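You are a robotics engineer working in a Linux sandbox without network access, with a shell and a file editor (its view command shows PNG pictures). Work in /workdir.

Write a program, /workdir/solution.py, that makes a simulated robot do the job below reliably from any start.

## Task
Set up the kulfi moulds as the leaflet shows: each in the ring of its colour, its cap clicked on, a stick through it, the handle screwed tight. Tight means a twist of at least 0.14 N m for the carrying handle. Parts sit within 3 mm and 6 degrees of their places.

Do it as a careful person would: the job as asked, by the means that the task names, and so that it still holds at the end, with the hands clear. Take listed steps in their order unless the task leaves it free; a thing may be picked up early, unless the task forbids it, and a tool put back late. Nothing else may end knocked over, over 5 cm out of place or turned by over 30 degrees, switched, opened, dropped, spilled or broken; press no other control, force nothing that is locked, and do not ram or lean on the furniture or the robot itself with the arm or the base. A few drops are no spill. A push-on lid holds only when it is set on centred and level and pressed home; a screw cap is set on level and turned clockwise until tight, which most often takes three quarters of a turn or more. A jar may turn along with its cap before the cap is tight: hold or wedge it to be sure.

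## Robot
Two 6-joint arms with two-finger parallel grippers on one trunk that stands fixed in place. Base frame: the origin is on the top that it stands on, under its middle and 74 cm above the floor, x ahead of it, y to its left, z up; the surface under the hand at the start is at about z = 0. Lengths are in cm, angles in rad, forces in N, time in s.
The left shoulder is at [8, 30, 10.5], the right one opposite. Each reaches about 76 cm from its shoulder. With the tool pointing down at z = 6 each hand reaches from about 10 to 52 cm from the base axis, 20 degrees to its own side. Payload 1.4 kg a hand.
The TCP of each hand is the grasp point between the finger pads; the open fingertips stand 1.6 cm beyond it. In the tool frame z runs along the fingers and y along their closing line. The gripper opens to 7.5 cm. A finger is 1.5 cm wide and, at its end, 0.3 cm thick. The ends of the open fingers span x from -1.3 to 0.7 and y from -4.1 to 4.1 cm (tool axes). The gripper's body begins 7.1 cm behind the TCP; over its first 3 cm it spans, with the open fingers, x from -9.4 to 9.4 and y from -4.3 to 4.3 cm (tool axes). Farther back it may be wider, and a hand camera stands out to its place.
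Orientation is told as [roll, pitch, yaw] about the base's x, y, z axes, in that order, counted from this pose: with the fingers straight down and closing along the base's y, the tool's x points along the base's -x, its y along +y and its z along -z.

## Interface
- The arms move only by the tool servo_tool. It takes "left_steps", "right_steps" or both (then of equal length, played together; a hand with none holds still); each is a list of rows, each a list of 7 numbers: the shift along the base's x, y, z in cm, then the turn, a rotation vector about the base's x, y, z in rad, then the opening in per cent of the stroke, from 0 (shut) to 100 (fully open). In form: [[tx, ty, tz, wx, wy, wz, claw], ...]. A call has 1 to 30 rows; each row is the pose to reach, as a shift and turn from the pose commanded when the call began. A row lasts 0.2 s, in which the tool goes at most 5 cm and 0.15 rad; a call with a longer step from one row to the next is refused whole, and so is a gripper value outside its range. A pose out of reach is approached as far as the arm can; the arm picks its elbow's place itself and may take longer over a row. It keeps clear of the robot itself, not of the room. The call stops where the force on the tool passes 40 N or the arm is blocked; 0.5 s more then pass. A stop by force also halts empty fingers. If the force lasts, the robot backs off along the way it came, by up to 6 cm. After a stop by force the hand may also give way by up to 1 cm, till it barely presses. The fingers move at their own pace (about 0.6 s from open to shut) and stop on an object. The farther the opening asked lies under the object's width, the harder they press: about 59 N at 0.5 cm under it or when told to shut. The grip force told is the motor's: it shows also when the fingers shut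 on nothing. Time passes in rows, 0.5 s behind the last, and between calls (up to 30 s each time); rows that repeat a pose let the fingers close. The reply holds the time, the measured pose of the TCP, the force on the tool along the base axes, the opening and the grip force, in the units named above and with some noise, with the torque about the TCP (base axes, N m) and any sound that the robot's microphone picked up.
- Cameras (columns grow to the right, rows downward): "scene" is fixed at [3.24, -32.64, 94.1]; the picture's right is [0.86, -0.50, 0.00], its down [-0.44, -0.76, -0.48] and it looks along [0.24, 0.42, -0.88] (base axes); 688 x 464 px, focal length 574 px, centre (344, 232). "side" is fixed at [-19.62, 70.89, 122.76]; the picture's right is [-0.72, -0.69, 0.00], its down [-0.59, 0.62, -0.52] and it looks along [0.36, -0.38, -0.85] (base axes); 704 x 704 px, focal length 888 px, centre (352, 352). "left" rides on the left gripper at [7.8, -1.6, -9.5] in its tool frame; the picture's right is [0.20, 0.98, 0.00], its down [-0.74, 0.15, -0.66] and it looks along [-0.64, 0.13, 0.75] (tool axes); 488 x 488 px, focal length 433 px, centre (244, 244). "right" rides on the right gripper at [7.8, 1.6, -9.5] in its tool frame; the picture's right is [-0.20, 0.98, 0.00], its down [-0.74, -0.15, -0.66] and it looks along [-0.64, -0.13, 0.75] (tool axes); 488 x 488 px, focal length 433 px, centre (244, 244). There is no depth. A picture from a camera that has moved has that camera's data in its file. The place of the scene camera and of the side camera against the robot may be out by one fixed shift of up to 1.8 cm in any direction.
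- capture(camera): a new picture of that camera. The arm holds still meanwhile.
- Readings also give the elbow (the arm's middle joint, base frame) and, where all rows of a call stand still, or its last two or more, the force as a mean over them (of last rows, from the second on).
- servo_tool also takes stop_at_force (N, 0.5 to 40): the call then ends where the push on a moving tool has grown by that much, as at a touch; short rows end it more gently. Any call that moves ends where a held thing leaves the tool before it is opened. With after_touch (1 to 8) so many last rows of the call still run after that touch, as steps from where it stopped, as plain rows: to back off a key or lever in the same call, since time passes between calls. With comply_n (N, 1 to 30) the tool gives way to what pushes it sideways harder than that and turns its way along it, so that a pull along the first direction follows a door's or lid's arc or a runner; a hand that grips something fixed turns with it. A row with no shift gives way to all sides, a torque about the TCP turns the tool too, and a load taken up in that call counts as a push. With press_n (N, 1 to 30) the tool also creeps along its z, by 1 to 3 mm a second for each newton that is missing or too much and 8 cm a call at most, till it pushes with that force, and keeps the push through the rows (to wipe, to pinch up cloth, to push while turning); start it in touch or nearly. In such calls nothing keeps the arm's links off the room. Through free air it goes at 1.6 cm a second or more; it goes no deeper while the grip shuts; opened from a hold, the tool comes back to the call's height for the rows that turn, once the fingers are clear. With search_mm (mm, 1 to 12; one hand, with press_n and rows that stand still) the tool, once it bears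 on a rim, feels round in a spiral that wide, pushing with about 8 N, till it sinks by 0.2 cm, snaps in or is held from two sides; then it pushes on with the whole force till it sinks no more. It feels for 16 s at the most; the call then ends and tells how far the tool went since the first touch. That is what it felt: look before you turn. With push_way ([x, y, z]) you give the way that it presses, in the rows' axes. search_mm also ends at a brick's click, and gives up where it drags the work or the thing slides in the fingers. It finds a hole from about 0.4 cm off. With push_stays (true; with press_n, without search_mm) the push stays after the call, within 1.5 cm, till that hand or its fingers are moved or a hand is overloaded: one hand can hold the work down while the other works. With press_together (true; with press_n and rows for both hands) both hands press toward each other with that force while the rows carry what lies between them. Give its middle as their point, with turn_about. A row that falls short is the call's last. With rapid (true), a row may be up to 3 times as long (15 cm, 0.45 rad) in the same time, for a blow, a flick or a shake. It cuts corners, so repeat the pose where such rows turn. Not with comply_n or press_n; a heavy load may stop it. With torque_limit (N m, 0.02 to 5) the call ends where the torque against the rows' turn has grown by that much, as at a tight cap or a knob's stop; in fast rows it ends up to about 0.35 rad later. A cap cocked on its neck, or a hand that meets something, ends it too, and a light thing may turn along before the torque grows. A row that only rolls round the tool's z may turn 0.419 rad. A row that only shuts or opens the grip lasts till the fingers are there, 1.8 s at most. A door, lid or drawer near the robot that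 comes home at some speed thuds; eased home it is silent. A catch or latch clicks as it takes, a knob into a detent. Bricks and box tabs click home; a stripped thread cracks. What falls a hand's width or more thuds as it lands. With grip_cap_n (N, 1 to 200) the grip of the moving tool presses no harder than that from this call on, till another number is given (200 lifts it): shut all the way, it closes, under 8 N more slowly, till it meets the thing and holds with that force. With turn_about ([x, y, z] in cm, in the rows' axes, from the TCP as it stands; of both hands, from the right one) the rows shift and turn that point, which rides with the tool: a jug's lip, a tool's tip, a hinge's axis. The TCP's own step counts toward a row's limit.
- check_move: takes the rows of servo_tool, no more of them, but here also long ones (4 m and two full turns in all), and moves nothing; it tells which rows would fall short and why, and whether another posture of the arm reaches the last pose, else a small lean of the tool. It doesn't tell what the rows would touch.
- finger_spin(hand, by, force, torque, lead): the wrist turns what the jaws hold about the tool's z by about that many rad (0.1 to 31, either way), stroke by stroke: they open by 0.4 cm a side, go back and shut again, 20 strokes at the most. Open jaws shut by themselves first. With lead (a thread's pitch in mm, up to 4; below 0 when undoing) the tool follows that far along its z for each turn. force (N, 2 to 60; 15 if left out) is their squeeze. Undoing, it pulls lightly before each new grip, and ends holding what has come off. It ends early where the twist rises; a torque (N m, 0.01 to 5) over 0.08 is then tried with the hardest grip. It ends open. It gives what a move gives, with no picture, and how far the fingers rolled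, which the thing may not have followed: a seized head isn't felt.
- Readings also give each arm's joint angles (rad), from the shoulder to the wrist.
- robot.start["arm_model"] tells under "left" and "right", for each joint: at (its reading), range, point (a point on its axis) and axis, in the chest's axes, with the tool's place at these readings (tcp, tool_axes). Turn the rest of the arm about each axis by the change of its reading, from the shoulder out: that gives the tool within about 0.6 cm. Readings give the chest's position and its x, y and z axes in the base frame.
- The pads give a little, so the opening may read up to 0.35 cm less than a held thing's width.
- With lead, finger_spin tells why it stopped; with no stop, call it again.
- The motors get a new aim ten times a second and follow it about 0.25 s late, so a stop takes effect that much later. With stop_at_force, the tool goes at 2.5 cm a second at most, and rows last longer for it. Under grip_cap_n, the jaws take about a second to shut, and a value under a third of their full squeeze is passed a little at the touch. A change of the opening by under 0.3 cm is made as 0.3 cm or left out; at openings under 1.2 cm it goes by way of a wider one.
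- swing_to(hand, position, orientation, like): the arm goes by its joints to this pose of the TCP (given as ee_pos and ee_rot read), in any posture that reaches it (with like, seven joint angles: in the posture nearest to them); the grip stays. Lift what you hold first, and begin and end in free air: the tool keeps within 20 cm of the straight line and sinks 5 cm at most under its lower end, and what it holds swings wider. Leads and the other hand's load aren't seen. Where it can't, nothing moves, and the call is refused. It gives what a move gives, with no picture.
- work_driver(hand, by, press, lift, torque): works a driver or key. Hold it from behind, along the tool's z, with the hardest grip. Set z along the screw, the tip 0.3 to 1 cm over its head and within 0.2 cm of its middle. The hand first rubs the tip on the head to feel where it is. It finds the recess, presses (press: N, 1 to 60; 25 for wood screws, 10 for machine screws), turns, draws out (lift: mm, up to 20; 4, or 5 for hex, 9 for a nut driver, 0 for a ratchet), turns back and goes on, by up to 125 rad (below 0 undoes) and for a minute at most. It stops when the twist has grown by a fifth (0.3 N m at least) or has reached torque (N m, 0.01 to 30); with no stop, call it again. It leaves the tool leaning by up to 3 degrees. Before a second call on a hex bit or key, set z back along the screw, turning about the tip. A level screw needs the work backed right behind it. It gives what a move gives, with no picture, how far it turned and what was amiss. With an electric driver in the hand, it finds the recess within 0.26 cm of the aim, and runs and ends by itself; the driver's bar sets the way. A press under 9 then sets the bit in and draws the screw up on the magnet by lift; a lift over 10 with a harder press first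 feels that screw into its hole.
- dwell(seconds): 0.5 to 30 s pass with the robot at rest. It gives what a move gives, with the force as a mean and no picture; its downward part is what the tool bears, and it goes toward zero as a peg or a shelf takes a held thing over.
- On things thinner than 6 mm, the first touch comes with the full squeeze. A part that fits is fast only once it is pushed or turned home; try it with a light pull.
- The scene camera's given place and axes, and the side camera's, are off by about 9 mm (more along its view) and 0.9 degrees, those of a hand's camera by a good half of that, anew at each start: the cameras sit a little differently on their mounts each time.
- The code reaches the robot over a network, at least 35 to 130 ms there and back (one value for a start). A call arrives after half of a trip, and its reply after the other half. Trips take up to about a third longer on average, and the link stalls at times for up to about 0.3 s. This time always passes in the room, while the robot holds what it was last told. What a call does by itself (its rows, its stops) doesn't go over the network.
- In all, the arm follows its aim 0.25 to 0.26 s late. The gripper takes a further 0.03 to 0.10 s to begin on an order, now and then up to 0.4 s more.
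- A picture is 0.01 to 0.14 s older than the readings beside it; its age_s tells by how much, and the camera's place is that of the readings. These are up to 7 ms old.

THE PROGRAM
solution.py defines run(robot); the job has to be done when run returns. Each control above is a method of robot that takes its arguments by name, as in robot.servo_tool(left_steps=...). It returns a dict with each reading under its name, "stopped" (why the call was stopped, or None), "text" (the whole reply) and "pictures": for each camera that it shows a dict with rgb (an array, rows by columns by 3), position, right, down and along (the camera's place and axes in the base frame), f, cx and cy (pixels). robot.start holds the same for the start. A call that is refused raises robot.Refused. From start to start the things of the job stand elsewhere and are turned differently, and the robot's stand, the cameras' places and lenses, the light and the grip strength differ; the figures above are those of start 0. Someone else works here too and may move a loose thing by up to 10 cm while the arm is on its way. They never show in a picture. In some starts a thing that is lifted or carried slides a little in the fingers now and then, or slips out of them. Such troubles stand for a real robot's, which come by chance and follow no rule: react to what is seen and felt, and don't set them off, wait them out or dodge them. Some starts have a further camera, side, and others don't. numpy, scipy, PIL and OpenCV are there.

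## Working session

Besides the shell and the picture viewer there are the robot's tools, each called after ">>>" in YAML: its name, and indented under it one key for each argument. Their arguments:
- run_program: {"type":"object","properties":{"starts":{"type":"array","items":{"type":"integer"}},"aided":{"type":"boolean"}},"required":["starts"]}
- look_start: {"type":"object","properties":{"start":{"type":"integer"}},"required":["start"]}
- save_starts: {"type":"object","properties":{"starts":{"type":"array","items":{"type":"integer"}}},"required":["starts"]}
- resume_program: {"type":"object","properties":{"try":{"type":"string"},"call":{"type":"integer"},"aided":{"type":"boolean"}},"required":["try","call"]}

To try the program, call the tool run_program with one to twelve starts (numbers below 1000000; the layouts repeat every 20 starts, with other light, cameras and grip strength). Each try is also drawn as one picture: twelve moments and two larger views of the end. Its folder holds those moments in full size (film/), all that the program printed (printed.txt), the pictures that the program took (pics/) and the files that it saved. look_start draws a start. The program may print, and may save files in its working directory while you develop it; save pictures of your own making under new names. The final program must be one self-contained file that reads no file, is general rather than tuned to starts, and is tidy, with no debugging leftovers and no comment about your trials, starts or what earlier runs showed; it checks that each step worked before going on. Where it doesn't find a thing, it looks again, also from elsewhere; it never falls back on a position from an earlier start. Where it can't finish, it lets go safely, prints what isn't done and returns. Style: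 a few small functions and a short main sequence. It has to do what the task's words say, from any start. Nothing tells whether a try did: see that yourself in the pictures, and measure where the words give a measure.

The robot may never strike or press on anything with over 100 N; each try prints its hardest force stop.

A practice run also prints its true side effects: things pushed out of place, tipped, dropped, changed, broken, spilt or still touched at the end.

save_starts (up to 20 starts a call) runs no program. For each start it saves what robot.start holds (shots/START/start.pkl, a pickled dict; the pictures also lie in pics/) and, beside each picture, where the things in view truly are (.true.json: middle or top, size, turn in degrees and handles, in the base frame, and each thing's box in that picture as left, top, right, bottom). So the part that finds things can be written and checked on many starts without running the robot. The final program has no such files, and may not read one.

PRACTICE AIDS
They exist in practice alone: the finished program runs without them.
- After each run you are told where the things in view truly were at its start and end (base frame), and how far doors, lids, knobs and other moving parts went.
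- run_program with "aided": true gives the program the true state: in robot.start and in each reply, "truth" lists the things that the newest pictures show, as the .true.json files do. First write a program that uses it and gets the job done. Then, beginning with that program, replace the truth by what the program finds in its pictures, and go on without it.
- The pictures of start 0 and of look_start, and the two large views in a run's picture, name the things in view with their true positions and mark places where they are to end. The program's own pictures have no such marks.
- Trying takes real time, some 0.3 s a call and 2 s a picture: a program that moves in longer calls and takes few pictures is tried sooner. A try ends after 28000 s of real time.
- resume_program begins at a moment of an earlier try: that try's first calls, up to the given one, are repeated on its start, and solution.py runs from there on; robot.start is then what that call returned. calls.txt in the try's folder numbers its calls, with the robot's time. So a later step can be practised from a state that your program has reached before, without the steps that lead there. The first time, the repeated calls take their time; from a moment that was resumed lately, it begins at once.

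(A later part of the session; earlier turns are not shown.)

```bash
cd /workdir && cat src/30_room.py src/40_vision.py
```

```text
# ---------------------------------------------------------------- keeping clear

# Balls (x, y, z, radius) that cover the robot. A finger's y counts outward from its pad.
FINGER_BALLS = np.array([
    [0.35, 0.15, 1.3, 0.35], [-0.45, 0.15, 1.2, 0.4], [0.2, 0.3, 0.1, 0.45], [-1.2, 0.3, 0.1, 0.5],
    [0.1, 0.45, -1.4, 0.6], [-2.4, 0.45, -1.3, 0.6], [-0.2, 1.0, -3.1, 1.0], [-1.9, 1.0, -3.1, 1.0], [-3.7, 1.0, -3.3, 1.0],
    [-0.8, 2.0, -5.7, 1.8], [-3.3, 2.0, -5.7, 1.8], [-5.8, 2.0, -6.2, 1.7], [-8.2, 2.0, -6.4, 1.6]])
BODY_BALLS = np.array([
    [-1.3, 2.3, -8.6, 2.2], [-1.3, -2.3, -8.6, 2.2], [-7.5, 2.3, -8.6, 2.2], [-7.5, -2.3, -8.6, 2.2], [-1, 0, -9, 1.9], [-4.4, 0, -9.3, 2.2],
    [-4.4, 0, -11.5, 3.3], [-4.4, 0, -15.5, 3.3], [1.5, 0.8, -12, 1.3], [5, 1.3, -11.3, 1.3], [8.4, 1.7, -10.3, 2.1]])
LINK_BALLS = [np.array([[0, 0, 0, 4.2], [0, 0, 5, 4.0], [0, 0, 10, 3.5], [0, 0, 15, 3.5], [0, 0, 20.5, 4.2]]),
              np.array([[0, 0, 0, 5.5], [6, 0, 5, 4.5], [12, 0, 6, 3.5], [18, 0, 6, 3.5]]),
              np.array([[0, 0, 0, 4.5]]), np.array([[0, 0, 3, 3.5], [0, 0, 6.5, 3.3]])]
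NO_BALLS = np.zeros((0, 4))


def carried(pose, balls):
    points = apply(pose, balls[:, :3])
    return np.concatenate([points, np.broadcast_to(balls[:, 3:], points.shape[:-1] + (1,))], -1).astype(np.float32)


def hand_balls(side, opening):
    finger = FINGER_BALLS + [0, opening / 2, 0, 0]
    return np.vstack([finger, finger * [1, -1, 1, 1], BODY_BALLS * [1, -1 if side == "left" else 1, 1, 1]])


def corner_gap(a, b):
    return np.where((a > 0) & (b > 0), np.sqrt(a * a + b * b), np.maximum(a, b))


class Solid:
    """A box about its pose, grown sideways by a radius: a cylinder if it has no width. It never counts as nearer than least."""

    def __init__(self, pose, half, radius=0.0, least=-99.0):
        self.pose, self.half, self.radius, self.least = pose, np.float32(half), radius, least
        self.back = inv(pose).astype(np.float32)

    def gap(self, points):
        x, y, z = abs(self.back[:3, :3] @ points.reshape(-1, 3).T + self.back[:3, 3:]) - self.half[:, None]
        return corner_gap(corner_gap(x, y) - self.radius, z).reshape(points.shape[:-1])

    @property
    def corners(self):
        box = np.unique(grid(*np.outer(self.half, [-1, 1])), axis=0)
        return apply(self.pose, (box[:, None] + pos(turn(2, np.arange(12) * 30 * DEG) @ shift([self.radius, 0, 0]))).reshape(-1, 3))


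def rod(a, b, radius):
    a, b = np.asarray(a, float), np.asarray(b, float)
    return Solid(standing((a + b) / 2, unit(b - a)), (0, 0, np.linalg.norm(b - a) / 2), radius)


POLE = [rod((0, 0, 0), (0, 0, 5), 6), rod((0, 0, 5), (0, 0, 12), 4.5), rod((0, 0, 8), (-12, 0, 45), 4.5)]


def arm_solids(arm, q):
    """An arm at joint angles q, from its base plate out."""
    shoulder, elbow, _, wrist, tool = arm.links(q)
    return [Solid(arm.base @ shift([0, 0, -10.5]), (3.6, 10.3, 0.3)), rod(pos(arm.base) - 10.5 * UP, pos(arm.base) - UP, 4),
            rod(pos(shoulder @ shift(-4 * UP)), pos(elbow), 4.5), Solid(elbow @ shift([0, 0, 2]), (5.5, 5, 7.5)), Solid(elbow @ shift([15, 0, 6]), (14, 4, 4.5)),
            Solid(wrist @ shift([-2, 0, 3]), (7, 4, 7)), Solid(tool @ shift([-4.3, 0, -8]), (5.5, 6.5, 9.7)),
            rod(*apply(tool, np.array([[0, 0, -11.5], [10, 0, -10]])), 3.5)]


class Room:
    """Solids that one arm has to keep clear of."""

    def __init__(self, arm, solids):
        self.arm, self.solids, self.foot = arm, solids, arm_solids(arm, arm.q)[1]

    def gaps(self, q, opening, load=NO_BALLS):
        """At joint angles q, how far the arm with its load (balls in the tool frame) is from itself and from each solid."""
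        frames = self.arm.links(q)
        hand = carried(frames[-1], np.vstack([hand_balls(self.arm.side, opening), load]))
        arm = np.concatenate([carried(frame, balls) for frame, balls in zip(frames, LINK_BALLS)], -2)
        apart = np.linalg.norm(hand[..., None, :3] - arm[..., None, :8, :3], axis=-1) - hand[..., None, 3] - arm[..., None, :8, 3]
        own = np.minimum(apart.min(-1) - 0.5, self.foot.gap(hand[..., :3]) - hand[..., 3]).min(-1)
        balls = np.concatenate([hand, arm[..., 3:, :]], -2)
        points, radii = np.ascontiguousarray(balls[..., :3]), balls[..., 3]
        gaps = [np.maximum((solid.gap(points) - radii).min(-1), solid.least) for solid in self.solids]
        return np.stack([own] + gaps, -1)

    def route(self, goal, load, stops, margin=2.5):
        """The shortest clear way through joint space: straight, or by one or two of the stops."""
        def length(a, b):
            return np.linalg.norm((a - b) * [1.6, 1.2, 1.2, 1, 0.8, 0.7], axis=-1)

        def clear(a, b):
            q = a[..., None, :] + np.linspace(0, 1, 24)[1:-1, None] * (b - a)[..., None, :]
            away = np.linalg.norm(pos(arm.forward(q))[..., None, :] - pos(ends), axis=-1)
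            needed = np.minimum(margin, (end_gaps + 0.2 * away[..., None]).min(-2))
            return (self.gaps(q, opening, load) > needed).all((-1, -2))

        arm, start, opening = self.arm, self.arm.q, max(self.arm.width, self.arm.opening)
        ends, end_gaps = arm.forward(np.array([start, goal])), self.gaps(np.array([start, goal]), opening, load)
        end_gaps = np.minimum(0.75 * end_gaps, end_gaps) - 0.15
        if clear(start, goal):
            return [goal]
        raised = [shift([*(back * unit(pos(arm.base) - pos(end))[:2]), up]) @ end @ turn(1, -tilt * DEG)
                  for end in ends for up in (3, 7, 12, 17) for tilt in (-20, 0, 15, 30) for back in (0, 7)]
        stops = np.vstack([arm.inverse(np.array(raised)), stops[np.argsort(length(stops, start) + length(stops, goal))[:60]]])
        stops = stops[joint_room(stops) > 0.04]
        stops = stops[self.gaps(stops, opening, load).min(-1) > margin * 0.6]
        first, last = stops[clear(start, stops)], stops[clear(stops, goal)]
        total = length(start, first)[:, None] + length(first[:, None], last) + length(last, goal) + 0.3 * (first[:, None] != last).any(-1)
        i, j = np.unravel_index(np.argsort(total, axis=None)[:400], total.shape)
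        for n in range(0, len(i), 20):
            a, b = first[i[n:n + 20]], last[j[n:n + 20]]
            for k in np.flatnonzero(clear(a, b)):
                return [a[k], goal] if (a[k] == b[k]).all() else [a[k], b[k], goal]
        raise Failed("no clear way for the arm")


# ---------------------------------------------------------------- pictures

def camera_pose(picture):
    pose = shift(picture["position"])
    pose[:3, :3] = Rotation.from_matrix(np.array([picture["right"], picture["down"], picture["along"]]).T).as_matrix()
    return pose


def sample(image, uv):
    """The image at pixel places; 0 outside it."""
    flat = uv.reshape(-1, 2).astype(np.float32)
    rows = np.pad(flat, ((0, 256 - len(flat) % 256), (0, 0))).reshape(-1, 256, 2)
    values = cv2.remap(image, rows, None, cv2.INTER_LINEAR).reshape((-1,) + image.shape[2:])
    return values[:len(flat)].reshape(uv.shape[:-1] + image.shape[2:])


COLOURS = ["pink", "blue", "orange", "white", "yellow", "green"]     # the rings' order, counter-clockwise
SHADES = {  # lines in the plane of log(red / green) and log(blue / green), counted from the grey of the fingers
    "pink": [(0.12, 0.22), (0.5, 0.3), (0.8, 0.42), (0.55, 0.1)], "blue": [(-0.22, 0.38), (-0.9, 0.85)],
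    "orange": [(0.36, -0.18), (0.55, -0.65), (0.75, -1.4), (1.1, -0.5)], "white": [(-0.06, 0.14), (0, 0), (0.07, -0.08)],
    "yellow": [(0, -0.55), (0.2, -0.9), (0.25, -2.2)], "green": [(-0.42, -0.28), (-1, -0.85), (-0.45, -0.7)],
    "wood": [(0.09, -0.17), (0.2, -0.32), (0.32, -0.45)], "table": [(-0.2, 0.04), (-0.145, 0), (-0.1, -0.12)], "red": [(0.72, -0.03), (1.1, -0.03)]}


def shade_table():
    cells = grid(np.arange(-125, 125), np.arange(-125, 125)) * 0.02
    gaps = np.array([np.min([np.linalg.norm(cells - p, axis=1) for a, b in zip(line, line[1:]) for p in np.linspace(a, b, 12)], 0) for line in SHADES.values()])
    odds = np.exp((gaps.min(0) - gaps) / 0.025)
    return dict(zip(SHADES, (odds / odds.sum(0)).astype(np.float32).reshape(-1, 250, 250)))


SHADE_TABLE = shade_table()


def chroma(rgb):
    logs = np.log(rgb + np.float32(10))
    return logs[..., ::2] - logs[..., 1:2]


class View:
    """A picture, the pose of its camera, and the part of it that nothing known hides."""

    def __init__(self, picture, pose, grey=0):
        self.picture, self.rgb, self.pose, self.f = picture, np.asarray(picture["rgb"]), pose, picture["f"]
        self.centre = np.array([picture["cx"], picture["cy"]]) - 0.5
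        self.image = cv2.GaussianBlur(5 * (self.rgb + np.float32(4))**0.7, (0, 0), 0.85)
        self.grey, self.tints = grey, {}
        self.free = np.pad(np.ones(np.array(self.rgb.shape[:2]) - 4, np.float32), 2)

    def pixels(self, points):
        local = (points - pos(self.pose)) @ self.pose[:3, :3]
        return self.centre + self.f * local[..., :2] / np.maximum(local[..., 2:], 0.3)

    def tint(self, name):
        """How well each pixel matches one of the SHADES; white takes in all greys."""
        if not self.tints:
            smooth = cv2.blur(self.rgb.astype(np.float32), (3, 3))
            cells = tuple(np.moveaxis(np.clip((chroma(smooth) - self.grey) / 0.02 + 125.5, 0, 249).astype(int), -1, 0))
            self.tints.update({shade: table[cells] for shade, table in SHADE_TABLE.items()})
            glare = self.tints["table"] * (smooth[..., 0] > 240) * (smooth[..., 2] < 235)
            self.tints["table"], self.tints["wood"] = self.tints["table"] - glare, self.tints["wood"] + glare
        if name == "upright" and name not in self.tints:
            self.tints[name] = self.upright_lines()
        return self.tints[name]

    def upright_lines(self):
        """How strongly each pixel lies on a thin upright line."""
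        rays = np.dstack([(np.dstack(np.indices(self.free.shape)[::-1]) - self.centre) / self.f, np.ones_like(self.free)])
        along = unit(self.pose[2, :2] - rays[..., :2] * self.pose[2, 2]).astype(np.float32)[..., None]
        down, right = np.gradient(self.image, axis=(0, 1))
        lines = np.linalg.norm(right * along[:, :, 1] - down * along[:, :, 0], axis=2) - np.linalg.norm(right * along[:, :, 0] + down * along[:, :, 1], axis=2)
        return np.tanh(cv2.GaussianBlur(lines, (0, 0), 2.5).clip(0) / 5)

    def tinted(self, *names):
        """This view with nothing in it but the match to some shades."""
        view = copy.copy(self)
        view.image = 60 * cv2.GaussianBlur(sum(self.tint(name) for name in names), (0, 0), 1.5)[..., None]
        return view

    def without(self, solids, margin=3):
        """This view with convex solids, each given by points, blanked out."""
        view = copy.copy(self)
        view.free = self.free.copy()
        for points in solids:
            points = points[(points - pos(self.pose)) @ self.pose[:3, 2] > 1]
            if len(points) > 2:
                hull = cv2.convexHull(self.pixels(points).round().astype(np.int32))
                cv2.fillConvexPoly(view.free, hull, 0)
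                cv2.polylines(view.free, [hull], True, 0, 2 * margin + 1)
        return view

    def edges(self, points, tangents, reach, slip=0):
        """For points of an outline: how far off the best edge lies (px), its strength, whether it is in sight, and the way searched."""
        uv = self.pixels(points)
        along = unit(self.pixels(points + 0.01 * tangents) - uv)
        across = along[:, ::-1] * [1, -1]
        steps = np.arange(-reach - 1.5, reach + 1.6, 0.5)
        lines = (uv + slip)[:, None] + across[:, None] * steps[:, None]
        profile = sum(sample(self.image, lines + k * along[:, None]) for k in (-1.5, 0, 1.5)) / 3
        clear = sample(self.free, lines) > 0.9
        slope = np.linalg.norm(profile[:, 4:] - profile[:, :-4], axis=2)
        before, here, after, steps = slope[:, :-2], slope[:, 1:-1], slope[:, 2:], steps[3:-3]
        strength = (here >= before) * (here > after) * (clear[:, 6:] & clear[:, :-6]) * here**2 / (here**2 + 36)
        best = np.arange(len(uv)), (strength * here**0.25 * np.exp(-0.7 * (steps / reach)**2)).argmax(1)
        fine = 0.25 * (before - after)[best] / np.minimum((before + after - 2 * here)[best], -1e-3)
        seen = clear[:, clear.shape[1] // 2]
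        return steps[best[1]] + np.clip(fine, -0.5, 0.5), strength[best] * seen, seen, across


def circle(radius, height, n=0):
    """Points and tangents of a circle about the z axis."""
    angles = np.linspace(0, 2 * np.pi, n or 14 + int(10 * radius), endpoint=False)
    c, s = np.cos(angles), np.sin(angles)
    return np.stack([np.c_[radius * c, radius * s, height + 0 * c], np.c_[-s, c, 0 * c]])


def segment(a, b, n=0):
    """Points and tangents of a straight edge."""
    a, b = np.asarray(a, float), np.asarray(b, float)
    n = n or 2 + int(np.linalg.norm(b - a) / 0.4)
    return np.stack([a + np.linspace(0, 1, n + 2)[1:-1, None] * (b - a), np.tile(unit(b - a), (n, 1))])


class Turned:
    """A thing made of cones (radius, height, radius, height) along its z axis, and the circles on it that show as edges.

    A circle is (radius, height), or with two more numbers the arc that faces the eye by at least and at most so much.
    """

    def __init__(self, cones, circles):
        self.cones = np.reshape(cones, (-1, 4))
        lines = [circle(r, h) for r, h, *_ in circles]
        self.circles = np.concatenate(lines, 1)
        self.facing = np.vstack([np.tile(c[2:] or (-1, 1), (line.shape[1], 1)) for c, line in zip(circles, lines)])
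        self.length = max(c[1] for c in circles)
        low = self.cones[:, 1].min(initial=self.length)
        self.core, self.size = np.outer(low + np.array([0.2, 0.55, 0.9]) * (self.length - low), UP), 0.55 * self.length + 1.5
        self.sight = np.linspace(0.05, 1, 20)**2 * (self.length + 3) + 0.1
        self.flesh = np.vstack([self.core] + [circle(0.6 * (a + share * (b - a)), low + share * (high - low), 6)[0]
                                              for a, low, b, high in self.cones for share in np.linspace(0, 1, 4 + int(high - low))[1:-1]])

    def solids(self, pose):
        cuts = [np.linspace(cone[:2], cone[2:], 2 + int(abs(cone[2] - cone[0]) > 0.7)) for cone in self.cones]
        return [Solid(pose @ shift((low + high) / 2 * UP), (0, 0, (high - low) / 2), max(a, b)) for cut in cuts for (a, low), (b, high) in zip(cut, cut[1:])]

    @property
    def silhouette(self):
        shape = copy.copy(self)
        shape.sight = np.r_[self.sight, -self.sight]
        return shape

    def inside(self, points, margin=0.0):
        x, y, z = np.moveaxis(points, -1, 0)
        within = [(abs(z - (low + high) / 2) < (high - low) / 2 + margin) & (np.hypot(x, y) < np.interp(z, [low, high], [a, b]) + margin)
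                  for a, low, b, high in self.cones]
        return np.any(within + [z > np.inf], 0)

    def outline(self, eye):
        facing = (unit(self.circles[0] * [1, 1, 0]) * unit(eye - self.circles[0] * UP)).sum(1)
        lines = [self.circles[:, (facing >= self.facing[:, 0]) & (facing <= self.facing[:, 1])]]
        for a, low, b, high in self.cones:
            cosine = (a + (b - a) * (eye[2] - low) / (high - low)) / np.hypot(*eye[:2])
            if abs(cosine) < 1 and high - low > 0.5:
                for angle in np.arctan2(eye[1], eye[0]) + np.array([-1, 1]) * np.arccos(cosine):
                    lines.append(segment([a, 0, low], [b, 0, high]) @ turn(2, -angle)[:3, :3])
        lines = np.concatenate(lines, 1)
        return lines[:, ~self.inside(lines[0][:, None] + unit(eye - lines[0])[:, None] * self.sight[:, None], -0.015).any(1)]


class Group:
    """Shapes at fixed places."""

    def __init__(self, shapes, places):
        self.members = list(zip(shapes, np.array(places, float)))
        self.core, self.size = shapes[0].core, np.linalg.norm(places, axis=1).max() + 1

    def inside(self, points, margin=0.0):
        return np.any([shape.inside(points - place, margin) for shape, place in self.members], 0)

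    def outline(self, eye):
        return np.concatenate([shape.outline(eye - place) + [[place], [0 * place]] for shape, place in self.members], 1)


class Edged:
    """A thing with a fixed outline."""

    def __init__(self, lines):
        self.lines = np.concatenate(lines, 1)

    def outline(self, eye):
        return self.lines


class Slab(Edged):
    """A flat rectangle at some height."""

    def __init__(self, half, top):
        corners = np.array([[1, 1, 1], [-1, 1, 1], [-1, -1, 1], [1, -1, 1], [1, 1, 1]]) * [*half, top]
        super().__init__([segment(a, b, 30) for a, b in zip(corners, corners[1:])])
        self.half, self.core, self.size = np.array(half), top * UP[None], np.hypot(*half)

    def inside(self, points, margin=0.0):
        return (abs(points[..., :2]) < self.half + margin).all(-1)


class Fit:
    """The pose of a shape that best matches the edges in some views.

    slack: how far it may lie from the guess, along and about the base's axes. slip: how far a view may be off (px).
    support: the share of its outline in sight that has an edge. seen: how many points of the outline are in sight.
    """

    def __init__(self, shape, guess, views, slack, reaches=(8, 6, 4, 3, 2, 2), slip=0.01, start=None):
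        prior = np.r_[slack, np.full(2 * len(views), slip)]**-2.0
        x = self.x = np.zeros(len(prior)) if start is None else start.copy()
        for reach in reaches:
            self.pose = nudged(guess, x)
            slopes, offsets, strengths, seen = map(np.concatenate, zip(*[self.measure(shape, views, k, reach, x) for k in range(len(views))]))
            step, scale = np.zeros(len(x)), reach
            for _ in range(5):
                weights = strengths / (1 + ((offsets - slopes @ step) / scale)**2)**2 / (0.25 * reach)**2
                information = slopes.T @ (slopes * weights[:, None]) + np.diag(prior)
                step = np.linalg.solve(information, slopes.T @ (weights * offsets) - prior * x)
                scale = max(0.75 * scale, 0.45 * reach)
            x += step
        self.pose = nudged(guess, x)
        self.spread = np.linalg.inv(information)[:6, :6]
        self.seen = seen.sum()
        self.support = (strengths * np.exp(-0.5 * (offsets - slopes @ step)**2)).sum() / max(self.seen, 1)

    def measure(self, shape, views, k, reach, x):
        view = views[k]
        points, tangents = shape.outline(pos(inv(self.pose) @ view.pose)) @ self.pose[:3, :3].T
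        offsets, strengths, seen, across = view.edges(points + pos(self.pose), tangents, reach, x[6 + 2 * k:8 + 2 * k])
        moved = view.pixels(points + pos(self.pose) + 1e-3 * np.eye(4, 3)[:, None])
        pull = ((moved[:3] - moved[3]) * across).sum(-1).T / 1e-3
        slopes = np.zeros((len(points), len(x)))
        slopes[:, :3], slopes[:, 3:6], slopes[:, 6 + 2 * k:8 + 2 * k] = pull, np.cross(points, pull), across
        return slopes, offsets, strengths, seen
```

```bash
cd /workdir && cat src/45_eyes.py src/50_things.py
```

```text
# ---------------------------------------------------------------- hand cameras

# One finger, in the tool frame; y counts outward from its pad.
FINGER_CORNERS = np.array([[-5.19, 0.23, -3.74], [-0.69, -0.025, 1.36], [0.5, 0.035, 1.625], [0.65, 0.27, 1.55], [0.65, 0.76, -1.21], [0.67, 2.41, -5.2]])
FINGER_SECTIONS = np.array([[[x, y, z] for x, z in ends for y in (0, thick)] for ends, thick in [
    ([(0.66, 1.62), (-0.7, 1.62)], 0.27), ([(0.66, -1.2), (-2.95, -1.2)], 0.77), ([(0.7, -6), (-7, -6)], 2.9)]])
HOME = np.array([0, 0.44, 1.33, 1.38, 0, 0])    # the posture at which the readings of the tool's place are right


def hand_solids(width):
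    fingers = [(FINGER_SECTIONS[i:i + 2].reshape(-1, 3) + [0, width / 2, 0]) * [1, side, 1] for i in (0, 1) for side in (1, -1)]
    return fingers + [grid([-5, 0.9], [-4.5, 4.5], [-7])]


def fit_fingers(view, width):
    """Fits the dark outline of the open fingers to a view whose pose is in the tool frame."""
    corners = [((FINGER_CORNERS + [0, width / 2, 0]) * [1, side, 1])[::side] for side in (1, -1)]
    points, tangents = np.concatenate([segment(a, b) for line in corners for a, b in zip(line, line[1:])], 1)
    across = unit(view.pixels(points + 0.01 * tangents) - view.pixels(points))[:, ::-1] * [4, -4]
    light = cv2.GaussianBlur(np.log(view.rgb.max(2) + np.float32(12)), (0, 0), 1.5)
    shifts = grid(np.arange(-1.8, 1.9, 0.15), np.arange(-1.8, 1.9, 0.15), np.arange(-1.8, 1.9, 0.3))
    uv = view.pixels(points + shifts[:, None])
    contrast = np.tanh(2 * (sample(light, uv + across) - sample(light, uv - across))) * ((uv > 5) & (uv < len(light) - 6)).all(-1)
    guess = shift(pos(view.pose) + shifts[abs(contrast.mean(1)).argmax()])
    return Fit(Edged([np.stack([points - pos(view.pose), tangents])]), guess, [view], [0.5] * 3 + [0.5 * DEG] * 3, (6, 4, 3, 2, 2, 2))


class HandCamera:
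    def __init__(self, arm):
        picture = arm.robot.start["pictures"][arm.side]
        self.arm = arm
        self.told = inv(forward(arm.nominal, arm.q)) @ camera_pose(picture)
        self.fingers = fit_fingers(View(picture, self.told), arm.width)
        self.mount = shift(pos(self.told)) @ inv(self.fingers.pose) @ self.told
        fingers = View(picture, self.mount).without(hand_solids(arm.width), 0)
        self.grey = np.median(chroma(fingers.rgb[fingers.free == 0]), 0)

    def view(self, picture, width):
        q = inverse(self.arm.nominal, camera_pose(picture) @ inv(self.told))
        view = View(picture, self.mount, self.grey).without(hand_solids(width))
        view.q, view.pose = q, self.arm.forward(q) @ self.mount
        return view

    def calibrate(self, sightings, stand, slack):
        """Finds the arm's base and joint offsets and the camera's mount from (view, fit) pairs of the stand.

        Returns the stand's pose, which may lie by slack (cm) from the one given, and each sighting's misfit.
        """
        arm, q = self.arm, np.array([view.q for view, _ in sightings] + [HOME])
        cameras, seen = np.array([view.pose for view, _ in sightings]), np.array([fit.pose for _, fit in sightings])
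        weights = inv(np.linalg.cholesky([2 * fit.spread + np.diag([0.05] * 3 + [0.002] * 3)**2 for _, fit in sightings]))
        mount_spread = np.linalg.cholesky(3 * self.fingers.spread)
        scales = np.r_[np.array([0.5, 0.7, 1.2, 2.5, 1.5, 2.3]) * DEG, 1, 1, 1, 0.3 * DEG, 0.4 * DEG, slack, slack, slack / 7]

        def misfit(x):
            offset, base, place = np.split(x[6:] * scales, [6, 11])
            arm.offset, arm.base = offset, nudged(arm.nominal, np.r_[base, 0] - [0, 0, 0, 0, 0.8 * DEG, 0])
            self.mount = shift(pos(self.told)) @ inv(nudged(self.fingers.pose, mount_spread @ x[:6])) @ self.told
            tools, pose = arm.forward(q), nudged(stand, [*place[:2], 0, 0, 0, place[2]])
            errors = weights @ difference(seen, cameras @ inv(tools[:-1] @ self.mount) @ pose)[..., None]
            return np.r_[errors.ravel(), (pos(tools[-1]) - pos(forward(arm.nominal, HOME))) / 0.3, x], pose

        x = np.zeros(6 + len(scales))
        for round_ in range(9):
            errors, _ = misfit(x)
            sizes = np.linalg.norm(errors[:6 * len(seen)].reshape(-1, 6), axis=1)
            trust = np.r_[np.repeat(1 / np.hypot(1, sizes / max(5, 1.5 * np.median(sizes)))**(1 + (round_ > 3)), 6), np.ones(3 + len(x))]
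            slopes = np.array([misfit(x + step)[0] - errors for step in 1e-4 * np.eye(len(x))]).T / 1e-4
            x -= np.linalg.lstsq(trust[:, None] * slopes, trust * errors, rcond=None)[0]
        return misfit(x)[1], sizes


def table_grey(view):
    """The chroma of a neutral grey in a fixed camera, judged by the green table."""
    uv = view.pixels(grid(np.arange(5, 50), np.arange(-30, 60), [0]))
    shades = chroma(sample(view.rgb, uv)[sample(view.free, uv) > 0.9])
    return np.median(shades[shades[:, 0] < np.percentile(shades[:, 0], 30)], 0) + [0.15, 0]


# ---------------------------------------------------------------- shapes

MOULD = Turned([(1.19, 0, 2.19, 7.67), (2.19, 7.67, 2.19, 8.8)], [(1.19, 0), (2.19, 8.8), (2.045, 8.8)])
CAP = Turned([(2.52, 0, 2.52, 1.01), (0.84, 1, 0.84, 1.89)], [(2.52, 0), (2.52, 1.01), (0.84, 1.03), (0.84, 1.89), (0.55, 1.89)])
STICK = Turned([(0.3, 0, 0.3, 13.5)], [(0.3, 0), (0.3, 13.5)])
HANDLE = Turned([(1.0, 0, 1.0, 1.35), (1.0, 1.35, 0.37, 2.0), (0.37, 2.0, 0.37, 9.7), (0.5, 9.7, 1.5, 10.25), (1.5, 10.25, 1.5, 11.9), (1.5, 11.9, 1.1, 12.2)],
                [(1.0, 0), (1.0, 1.35), (1.5, 10.25), (1.5, 11.9), (1.1, 12.2)])
RING = Turned([], [(2.74, 5, -1, 0.12), (2.74, 4.9, 0.12, 1), (1.96, 5, 0.4, 1), (1.82, 4.6, -1, 0.1)])
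PLATE = Turned([], [(10, 4.85, -1, 0.2)])
RING_PLACES = pos(turn(2, np.arange(6) * 60 * DEG) @ shift([7, 0, 0]))
STAND = Group([RING] * 6 + [PLATE], [*RING_PLACES, (0, 0, 0)])
HOLDER_PLACES = grid([-2, 2], [-5, 0, 5], [0.9])
HELD_STICKS = Group([Turned([(0.3, 4, 0.3, 13.5)], [(0.3, 13.5)])] * 6, HOLDER_PLACES)
BOARD = Slab((14.5, 11), 0.9)
LEAFLET, LEAFLET_LEAN = Slab((9.5, 21), 0.2), 28 * DEG


def headings(step, most=180):
    return turn(2, np.arange(-most, most + (most < 180), step) * DEG)


def leaning(tilt, height, step=360):
    """Poses of a thing that leans by tilt toward each heading, with its foot at that height."""
    return list(shift(height * UP) @ headings(step) @ turn(1, tilt * DEG))


# ---------------------------------------------------------------- finding things

class Overhead:
    """What some views show of a part of the table, as maps at chosen heights."""

    CELL = 0.5

    def __init__(self, views, low, high):
        axes = [np.arange(a, b, self.CELL) for a, b in zip(low[:2], high[:2])]
        self.views, self.places = views, grid(*axes, [0]).reshape(len(axes[0]), -1, 3)
        self.layers, self.maps = {}, {}

    def map(self, shade, z):
        """The weighted votes for a shade, and the weights."""
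        if z not in self.layers:
            points = self.places + z * UP
            self.layers[z] = [(view, uv, sample(view.free, uv) * (view.f / 13 / np.linalg.norm(points - pos(view.pose), axis=-1)).clip(0, 1.3)**2)
                              for view in self.views for uv in [view.pixels(points).astype(np.float32)]]
        if (shade, z) not in self.maps:
            self.maps[shade, z] = sum(np.dstack([sample(view.tint(shade), uv) * weight, weight]) for view, uv, weight in self.layers[z]).astype(np.float32)
        return self.maps[shade, z]

    def share(self, shade, cuts):
        """For each place, the share of the shade under masks, given as (height, mask), that are centred on it."""
        votes = sum(cv2.filter2D(self.map(shade, z), -1, mask.astype(np.float32), borderType=cv2.BORDER_CONSTANT) for z, mask in cuts)
        return votes[..., 0] / (votes[..., 1] + 0.08 * sum(mask.sum() for _, mask in cuts) + 1e-6)

    def window(self, radius):
        steps = np.arange(-round(radius / self.CELL), round(radius / self.CELL) + 1) * self.CELL
        return grid(steps, steps, [0]).reshape(len(steps), -1, 3)

    def likely(self, shape, shade, rests, count=1, allowed=1):
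        """The poses at which the shade best fills the shape and not its surroundings."""
        rests = np.array([shift(-apply(rest, shape.core).mean(0) * [1, 1, 0]) @ rest for rest in rests])
        scores, window = [], self.window(shape.size + 1.6)
        for rest in rests:
            heights = np.round(2 * apply(rest, shape.core)[:, 2]) / 2
            cuts = [(z, apply(inv(rest), window + z * UP)) for z in (heights if np.ptp(heights) > 2 else heights[len(heights) // 2:][:1])]
            inner = self.share(shade, [(z, shape.inside(points, 0.1)) for z, points in cuts])
            scores.append(inner - 0.8 * self.share(shade, [(z, shape.inside(points, 1.6) & ~shape.inside(points, 0.5)) for z, points in cuts]))
        scores, poses, alike = np.array(scores) * allowed, [], rests[:, :3, 2] @ rests[:, :3, 2].T > 0.85
        while len(poses) < count and scores.max() > 0.15:
            k, i, j = np.unravel_index(scores.argmax(), scores.shape)
            poses.append(shift(self.places[i, j]) @ rests[k])
            near = np.linalg.norm(self.places - self.places[i, j], axis=-1) < max(3, shape.size - 5)
            scores[:, near] *= 0.75 * ~alike[k, :, None]
        return poses

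    def stand(self, tops):
        """The stand's likeliest pose and its score, from the (height, inner radius, outer radius) at which each ring's colour shows."""
        radii, turns, scores = np.linalg.norm(self.window(5), axis=-1), headings(3), 0
        for shade, place, (z, inner, outer) in zip(COLOURS, RING_PLACES, tops):
            if shade != "white":
                match = self.share(shade, [(z, (radii >= inner) & (radii < outer))]) - self.share(shade, [(z, abs(radii - outer - 1.3) < 0.6)])
                steps = np.round(apply(turns, place[None])[:, 0, :2] / self.CELL).astype(int) + 14
                scores += np.array([np.pad(match.clip(0), 14)[i:, j:][:match.shape[0], :match.shape[1]] for i, j in steps])
        k, i, j = np.unravel_index(scores.argmax(), scores.shape)
        return shift(self.places[i, j]) @ turns[k], scores.max()


def filling(view, shape, shade, pose):
    """How much of the shape is in sight, and how much of that has the shade."""
    uv = view.pixels(apply(pose, shape.flesh))
    free = sample(view.free, uv)
    return free.mean(), (sample(view.tint(shade), uv) * free).sum() / (free.sum() + 0.5)


def refine(shape, shade, guess, views, slack):
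    """Fits a thing of one shade in the views that show it best. Its merit says how well it fits."""
    scales = [view.f / np.linalg.norm(pos(guess) - pos(view.pose)) for view in views]
    worth = [np.prod(filling(view, shape, shade, guess)) * scale for view, scale in zip(views, scales)]
    best = [k for k in np.argsort(worth)[::-1][:4] if worth[k] >= 0.3 * max(worth)]
    views, slip = [views[k] for k in best], 1.5 if len(best) > 1 else 0.01
    reaches = np.round(max(scales[best[0]] / 13, 1) * np.array([12, 8, 5, 4]))
    rough = Fit(shape.silhouette, guess, [view.tinted(shade) for view in views], np.multiply(slack, [1, 1, 0.15, 0.2, 0.2, 1]), reaches, slip)
    fit = Fit(shape, guess, views, slack, (5, 4, 3, 2, 2), slip, rough.x)
    fit.merit = fit.support * np.mean([filling(view, shape, shade, fit.pose)[1] for view in views]) * fit.seen / (fit.seen + 20)
    return fit


def fit_stand(view, guess):
    """The stand in one view, from a guess that is right to about half a centimetre."""
    slack, scale = [1.5, 1.5, 2.5, 0.07, 0.07, 0.1], view.f / np.linalg.norm(pos(guess) - pos(view.pose))
    rings = Group([Turned([], [(2.74, 5)])] * 6, RING_PLACES)
    rough = Fit(rings, guess, [view.tinted("pink", "blue", "orange", "yellow", "green")], slack, np.round(scale * np.array([0.7, 0.6, 0.45]) + 1))
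    return Fit(STAND, guess, [view], slack, (5, 4, 3, 3, 2, 2, 2), start=rough.x)
```

```bash
cd /workdir && cat src/60_scene.py src/70_plan.py
```

```text
# ---------------------------------------------------------------- the parts and the scene

def grip_poses(heights, tilts, depth=0.0):
    """Tool poses in a part's frame: the point of its axis at each height lies by depth beyond the TCP."""
    return np.array([shift(height * UP) @ hand_pose(0, tilt * DEG) @ shift([0.2, 0, -depth]) for height in heights for tilt in tilts])


def axis_balls(*balls):
    return np.array([[0, 0, height, radius] for height, radius in balls], float)


class Part:
    """A loose part. Its pose has its foot for origin and its axis for z.

    entry is the height of its foot where it meets its seat, seat the height at which the hand lets go of it.
    """

    lift, best_tilt, opening = 5.5, 15, FULL_OPENING

    def __init__(self, shade, ring=None):
        self.shade, self.ring = shade, ring
        self.pose, self.done, self.tries = None, False, 0

    def __str__(self):
        return type(self).__name__.lower() if self.ring is None else f"{COLOURS[self.ring]} {type(self).__name__.lower()}"

    @property
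    def lying(self):
        return self.pose[2, 2] < 0.6

    @property
    def middle(self):
        return pos(self.pose @ shift(self.shape.length / 2 * UP))

    @property
    def grips(self):
        return self.lying_grips if self.lying else self.standing_grips

    def approach(self, tools):
        """From where the open hand comes in to these poses."""
        return 5 * unit(UP - tools[..., :3, 1] * tools[..., 2:3, 1])


class Mould(Part):
    shape, balls = MOULD, axis_balls((1, 1.4), (3, 1.6), (5, 1.9), (7.3, 2.4))
    rests = leaning(0, 0.45) + leaning(83, 1.6, 18) + leaning(28, 0.8, 45)
    standing_grips = grip_poses([7.5], [5, 15, 25, 35, 45, -15, -30])
    lying_grips = grip_poses([7.2], [48, 55, 62, 70, 83, 96, 110, -48, -55, -62, -70, -83, -96, -110], 0.2)
    widths, force, entry, seat, best_tilt = (3.7, 4.7), 15, 5.0, 0.7, 22


class Cap(Part):
    shape, balls = CAP, np.c_[circle(1.6, 0.6, 6)[0], np.full(6, 1.0)]
    rests = leaning(0, 0.45)
    standing_grips = lying_grips = grip_poses([0.62], [0, 10, 20, 30, 40, -12], 1.15)
    widths, force, entry, seat, best_tilt = (4.6, 5.3), 30, 9.5, 8.7, 12


class Stick(Part):
    shape, balls = STICK, axis_balls(*[(height, 0.4) for height in np.arange(0.3, 13.5, 1.6)])
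    rests = leaning(90, 0.7, 6)
    standing_grips = grip_poses([6.2, 7.0], [22, 30, 38, 46, 54], 0.3)
    lying_grips = grip_poses([6.5], [48, 55, 62, -48, -55, -62], 1.3)
    widths, force, entry, seat, best_tilt, opening, lift = (0.3, 0.9), 12, 10.6, 7.6, 25, 3.0, 4.5

    def approach(self, tools):
        return super().approach(tools) if self.lying else -4.5 * tools[..., :3, 2]


class Handle(Part):
    shape, balls = HANDLE, axis_balls((0.8, 1.2), (3, 0.5), (5, 0.5), (7, 0.5), (9, 0.6), (11, 1.8))
    rests = leaning(87.5, 1.4, 8)
    standing_grips = grip_poses([11.1], [0, 8, 16, 24, 32], -0.3)
    lying_grips = grip_poses([5.8, 7.2], [50, 56, 62, 68, 76, 90, 104, -50, -56, -62, -68, -76, -90, -104], 0.95)
    force, entry, seat, best_tilt, opening = 30, 6.6, 5.6, 8, 5.5

    @property
    def widths(self):
        return (0.4, 1.1) if self.lying else (2.6, 3.3)


TABLE = Solid(shift([30, 0, -10.5]), (200, 200, 10))     # floors count half a centimetre low, so that fingertips may reach them


class Scene:
    """Where everything is, as far as it is known."""

    def __init__(self):
        self.moulds, self.caps = ([kind(shade, ring) for ring, shade in enumerate(COLOURS)] for kind in (Mould, Cap))
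        self.sticks, self.handle = [Stick("wood") for _ in COLOURS], Handle("white")
        self.parts = self.moulds + self.caps + self.sticks + [self.handle]
        self.stand, self.boards, self.fixtures, self.clutter, self.spots = None, [], [], [], None

    def floor(self, points):
        return 0.9 * np.any([board.gap(points * [1, 1, 0]) < 0 for board in self.boards] + [points[..., 0] > np.inf], 0)

    def things(self, *but):
        """The solids that stand on the table."""
        stand = [] if self.stand is None else [Solid(self.stand @ shift(2.5 * UP), (0, 0, 2.5), 10), Solid(self.stand @ shift(5.8 * UP), (0, 0, 0.8), 1)]
        return self.fixtures + stand + [solid for part in self.parts if part.pose is not None and part not in but for solid in part.shape.solids(part.pose)]

    def solids(self, *but):
        return [TABLE] + POLE + self.boards + self.clutter + self.things(*but)

    def move_stand(self, pose):
        for part in self.parts:
            if part.done:
                part.pose = level(pose) @ inv(self.stand) @ part.pose
        self.stand = level(pose)

    def home(self, ring, height):
        return shift(pos(self.stand @ shift(height * UP + (0 if ring is None else RING_PLACES[ring]))))

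    @property
    def tops(self):
        """The height and radii at which each ring's colour shows from above."""
        return [(10, 0.8, 2.5) if cap.done else (9, 0, 2.3) if mould.done else (5, 1.8, 2.8) for mould, cap in zip(self.moulds, self.caps)]

    def unhidden(self, views, point, *but):
        """The views without the things that stand in front of a point."""
        solids = self.things(*but)
        for view in views:
            eye = pos(view.pose)
            sight = np.linspace(eye, point, 30)
            yield view.without([solid.corners for solid in solids
                                if np.linalg.norm(pos(solid.pose) - eye) < np.linalg.norm(point - eye) and solid.gap(sight).min() < 7])

    def resting(self, shape, guess):
        """The poses near a guess in which a shape rests on the table or the boards."""
        if guess[2, 2] > 0.99:
            foot = pos(guess) * [1, 1, 0]
            rim = circle(shape.cones[0, 0] + 0.3, 0, 12)[0]
            floors = self.floor(foot + rim)
            slope = unit(floors @ rim)
            poses = [shift(foot + z * UP) for z in np.unique(floors)]
            return poses + [standing(foot + z * UP, unit(UP - rise * slope)) for z, rise in ((0.6, 0.22), (0.9, 0.36)) if np.ptp(floors) and shape is CAP]
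        if guess[2, 2] > 0.6:
            return [guess]
        ends = apply(guess, np.outer([0.05, 0.93], shape.length * UP))
        ends[:, 2] = self.floor(ends) + [shape.cones[0, 0], shape.cones[:, 2].max()]
        return [standing(ends[0] - 0.05 * shape.length * unit(ends[1] - ends[0]), unit(ends[1] - ends[0]))]

    def search(self, part, overhead, count=3):
        """The fit of a part that is best in the overhead's views, or None."""
        points = overhead.places + 1.5 * UP
        allowed = np.min([solid.gap(points) for solid in POLE + self.things(part)], 0) > 0.5
        fits = []
        for guess in overhead.likely(part.shape, part.shade, part.rests, count, allowed):
            views = sorted(overhead.views, key=lambda view: -np.prod(filling(view, part.shape, part.shade, guess)) * view.f / np.linalg.norm(pos(view.pose) - pos(guess)))
            views = list(self.unhidden(views[:6], apply(guess, part.shape.core)[1], part))
            for pose in self.resting(part.shape, guess):
                loose = 0.003 if pose[2, 2] > 0.999 else 0.04
                fits.append(refine(part.shape, part.shade, pose, views, (1.5, 1.5, 0.02, loose, loose, 0.2)))
        return max(fits, key=lambda fit: fit.merit, default=None)

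    def map_fixtures(self, overhead):
        """Finds the boards, the leaflet, the sticks in their holder, and whatever else takes up room."""
        def fitted(shape, shade, guess):
            return Fit(shape, guess, [view.tinted(shade) for view in overhead.views], (1, 1, 0.005, 1e-4, 1e-4, 0.05), (10, 7, 5, 4)).pose

        self.boards = [Solid(fitted(BOARD, "wood", guess), (*BOARD.half, 0.4)) for guess in overhead.likely(BOARD, "wood", headings(4, 12), 2)]
        beyond = overhead.places[..., 0] > pos(self.stand)[0] + 12
        self.fixtures = []
        for guess in overhead.likely(LEAFLET, "white", headings(4, 16), 1, beyond):
            edge = fitted(LEAFLET, "table", guess) @ shift([-LEAFLET.half[0], 0, 0])
            self.fixtures.append(Solid(edge @ turn(1, LEAFLET_LEAN) @ shift([1, 0, 15]), (1, LEAFLET.half[1], 16)))
            self.fixtures.append(Solid(edge @ shift([11, 0, 1]), (10, LEAFLET.half[1], 1)))
        for guess in overhead.likely(HELD_STICKS, "upright", headings(3, 15), 1, self.floor(overhead.places) > 0):
            holder = Fit(HELD_STICKS, guess, overhead.views, (0.5, 0.5, 0.005, 1e-4, 1e-4, 0.05), (4, 3, 3, 2), 1.5).pose
            self.fixtures.append(Solid(holder @ shift(2.2 * UP), (4, 7.5, 2.2)))
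            for stick, place in zip(self.sticks, HOLDER_PLACES):
                stick.pose = shift(pos(holder @ shift(place)))
        self.map_clutter(overhead)

    def map_clutter(self, overhead):
        table, wood = overhead.map("table", 0.5), overhead.map("wood", 0.5)
        seen, known = table[..., 1] > 0.1, np.min([solid.gap(overhead.places + 0.3 * UP) for solid in self.solids()[1:]], 0) < 1.5
        covered = cv2.morphologyEx((seen & ~known & (table[..., 0] < 0.3 * table[..., 1])).astype(np.uint8), cv2.MORPH_OPEN, np.ones((14, 14)))
        count, labels = cv2.connectedComponents(covered)
        self.clutter = []
        for label in range(1, count):
            middle, size, angle = cv2.minAreaRect(overhead.places[labels == label][:, :2].astype(np.float32))
            pose, half = shift([*middle, 0]) @ turn(2, angle * DEG), np.divide(size, 2)
            self.clutter += [Solid(pose, (*half, 2.5)), Solid(pose, (*half + 1, 11), least=0.4)]
        bare = seen & (table[..., 0] + wood[..., 0] > 0.6 * table[..., 1])
        self.spots = overhead.places[::4, ::4][cv2.blur(bare.astype(np.float32), (14, 14))[::4, ::4] > 0.95]

    def free_spots(self, part):
        """Poses for a part to stand in, on level ground, and how much room each has."""
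        floors = self.floor(self.spots[:, None] + circle(3.5, 0, 12)[0])
        spots = (self.spots + floors[:, :1] * UP)[np.ptp(floors, axis=1) == 0]
        return shift(spots), np.min([solid.gap(spots + 1.5 * UP) for solid in POLE + self.clutter + self.things(part)], 0)


# ---------------------------------------------------------------- planning grips

SPINS = headings(10)
HOVER = 2.5     # how high over its seat a part waits to be lined up


def rate(room, tools, offsets, opening):
    """What it costs to work at each tool pose and at its offsets: tight room, joints near their limits, jaws off level."""
    q = room.arm.inverse(shift(offsets) @ tools)
    slant, spare = abs(tools[..., 2, 1]), joint_room(q).min(0)
    able, costs = (spare > 0.05) & (slant < 0.42), np.full(spare.shape, np.inf)
    if able.any():
        gaps, (_, lean, _, _, yaw, roll) = room.gaps(q[:, able], opening).min(0), q[0, able].T
        costs[able] = (np.where(gaps.min(-1) > 0.15, 0.4 * ((2 - gaps).clip(0)**2).sum(-1), np.inf) + 5 * slant[able]
                       + 30 * (0.25 - spare[able]).clip(0)**2 + 0.6 * yaw**2 + 0.4 * roll**2 + 1.5 * (lean - 0.5).clip(0)**2)
    return costs


def rate_takes(room, part):
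    """Tool poses, by grip and spin, to take a part, and their costs."""
    tools = part.pose @ SPINS @ part.grips[:, None]
    way = part.approach(tools)
    costs = rate(room, tools, np.array([0 * way, way / 2, way, 0 * way + part.lift * UP]), part.opening)
    tilts = np.arccos(-part.grips[:, 2, 2]) / DEG
    return tools, costs + 0.04 * abs(tilts - part.best_tilt)[:, None]


def rate_puts(room, part, grips, goal, depth):
    """Tool poses, by grip and spin, to put a part at goal from by depth higher up, and their costs."""
    tools = goal @ SPINS @ grips[:, None]
    return tools, rate(room, tools, np.outer([0, 0.5, 1], (depth + HOVER) * UP)[:, None, None], part.widths[1] + 1.3)


class Move:
    """The cheapest way for one of some hands to take a part to a goal: its home, or a place on the table."""

    def __init__(self, job, hands, part, goal=None):
        self.part, self.goal, self.cost = part, goal, np.inf
        for hand in hands:
            tools, takes = rate_takes(job.room(hand), part)
            takes += 2 * np.tanh(3 * np.linalg.norm(rotvec(tools @ inv(hand.pose)), axis=-1)) * (len(hands) == 1)
            able = np.flatnonzero(takes.min(1) < np.inf)
            if len(able):
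                costs = takes[able].min(1) + rate_puts(job.room(hand, part), part, part.grips[able], *self.ending(job.scene))[1].min(1)
                if costs.min() < self.cost:
                    grip = able[costs.argmin()]
                    self.cost, self.hand, self.tool = costs.min(), hand, tools[grip, takes[grip].argmin()]

    def ending(self, scene):
        """Where the part is let go, and how deep it goes in to get there."""
        part = self.part
        return (scene.home(part.ring, part.seat), part.entry - part.seat) if self.goal is None else (self.goal, 1.0)


def staging_places(job, part, count=10):
    """Free places on the table that suit both the hand nearest to a part and the one nearest to its home."""
    spots, room = job.scene.free_spots(part)
    costs = 0.5 * (9 - room).clip(0) + np.where(room < 4.5, np.inf, 0)
    for end in (part.middle, pos(job.scene.home(part.ring, 0))):
        base = min((pos(hand.base) for hand in job.hands), key=lambda p: np.linalg.norm(p - end))
        costs += (np.linalg.norm(pos(spots) - base, axis=1) - 33)**2 / 60 + np.linalg.norm(pos(spots) - end, axis=1) / 25
    while count and costs.min() < np.inf:
        spot, count = spots[costs.argmin()], count - 1
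        costs[np.linalg.norm(pos(spots) - pos(spot), axis=1) < 5] = np.inf
        yield spot


def placed(part, pose):
    part = copy.copy(part)
    part.pose = pose
    return part


def next_move(job, parts):
    """The easiest move that takes one of the parts home, or else to where it can be taken home from."""
    def homeward(part):
        return Move(job, job.hands if part.shape is not HANDLE or not part.lying else [], part)

    best = min(map(homeward, parts), key=lambda move: move.cost)
    if best.cost < 9:
        return best
    options = [(best.cost - 6, best)]
    for part in parts:
        spots = list(staging_places(job, part))
        moves = [Move(job, job.hands, part, spot) for spot in spots if part.shape is not STICK]
        options += [(move.cost / 2 + homeward(placed(part, move.goal)).cost, move) for move in moves if move.cost < np.inf]
        if part.lying and min(cost for cost, _ in options) > 15:
            for spot, lying in ((spot, lying) for spot in spots[:3] for lying in leaning(90, 0, 45)):
                move = Move(job, job.hands, part, job.scene.resting(part.shape, spot @ lying @ shift(-part.shape.length / 2 * UP))[0])
                if move.cost < np.inf:
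                    turned = placed(part, move.goal)
                    options.append((5 + move.cost / 2 + min(homeward(turned).cost, Move(job, job.hands, turned, spot).cost), move))
    cost, move = min(options, key=lambda option: option[0])
    if cost == np.inf:
        raise Failed(f"no way to take the {parts[0]} home")
    return move
```

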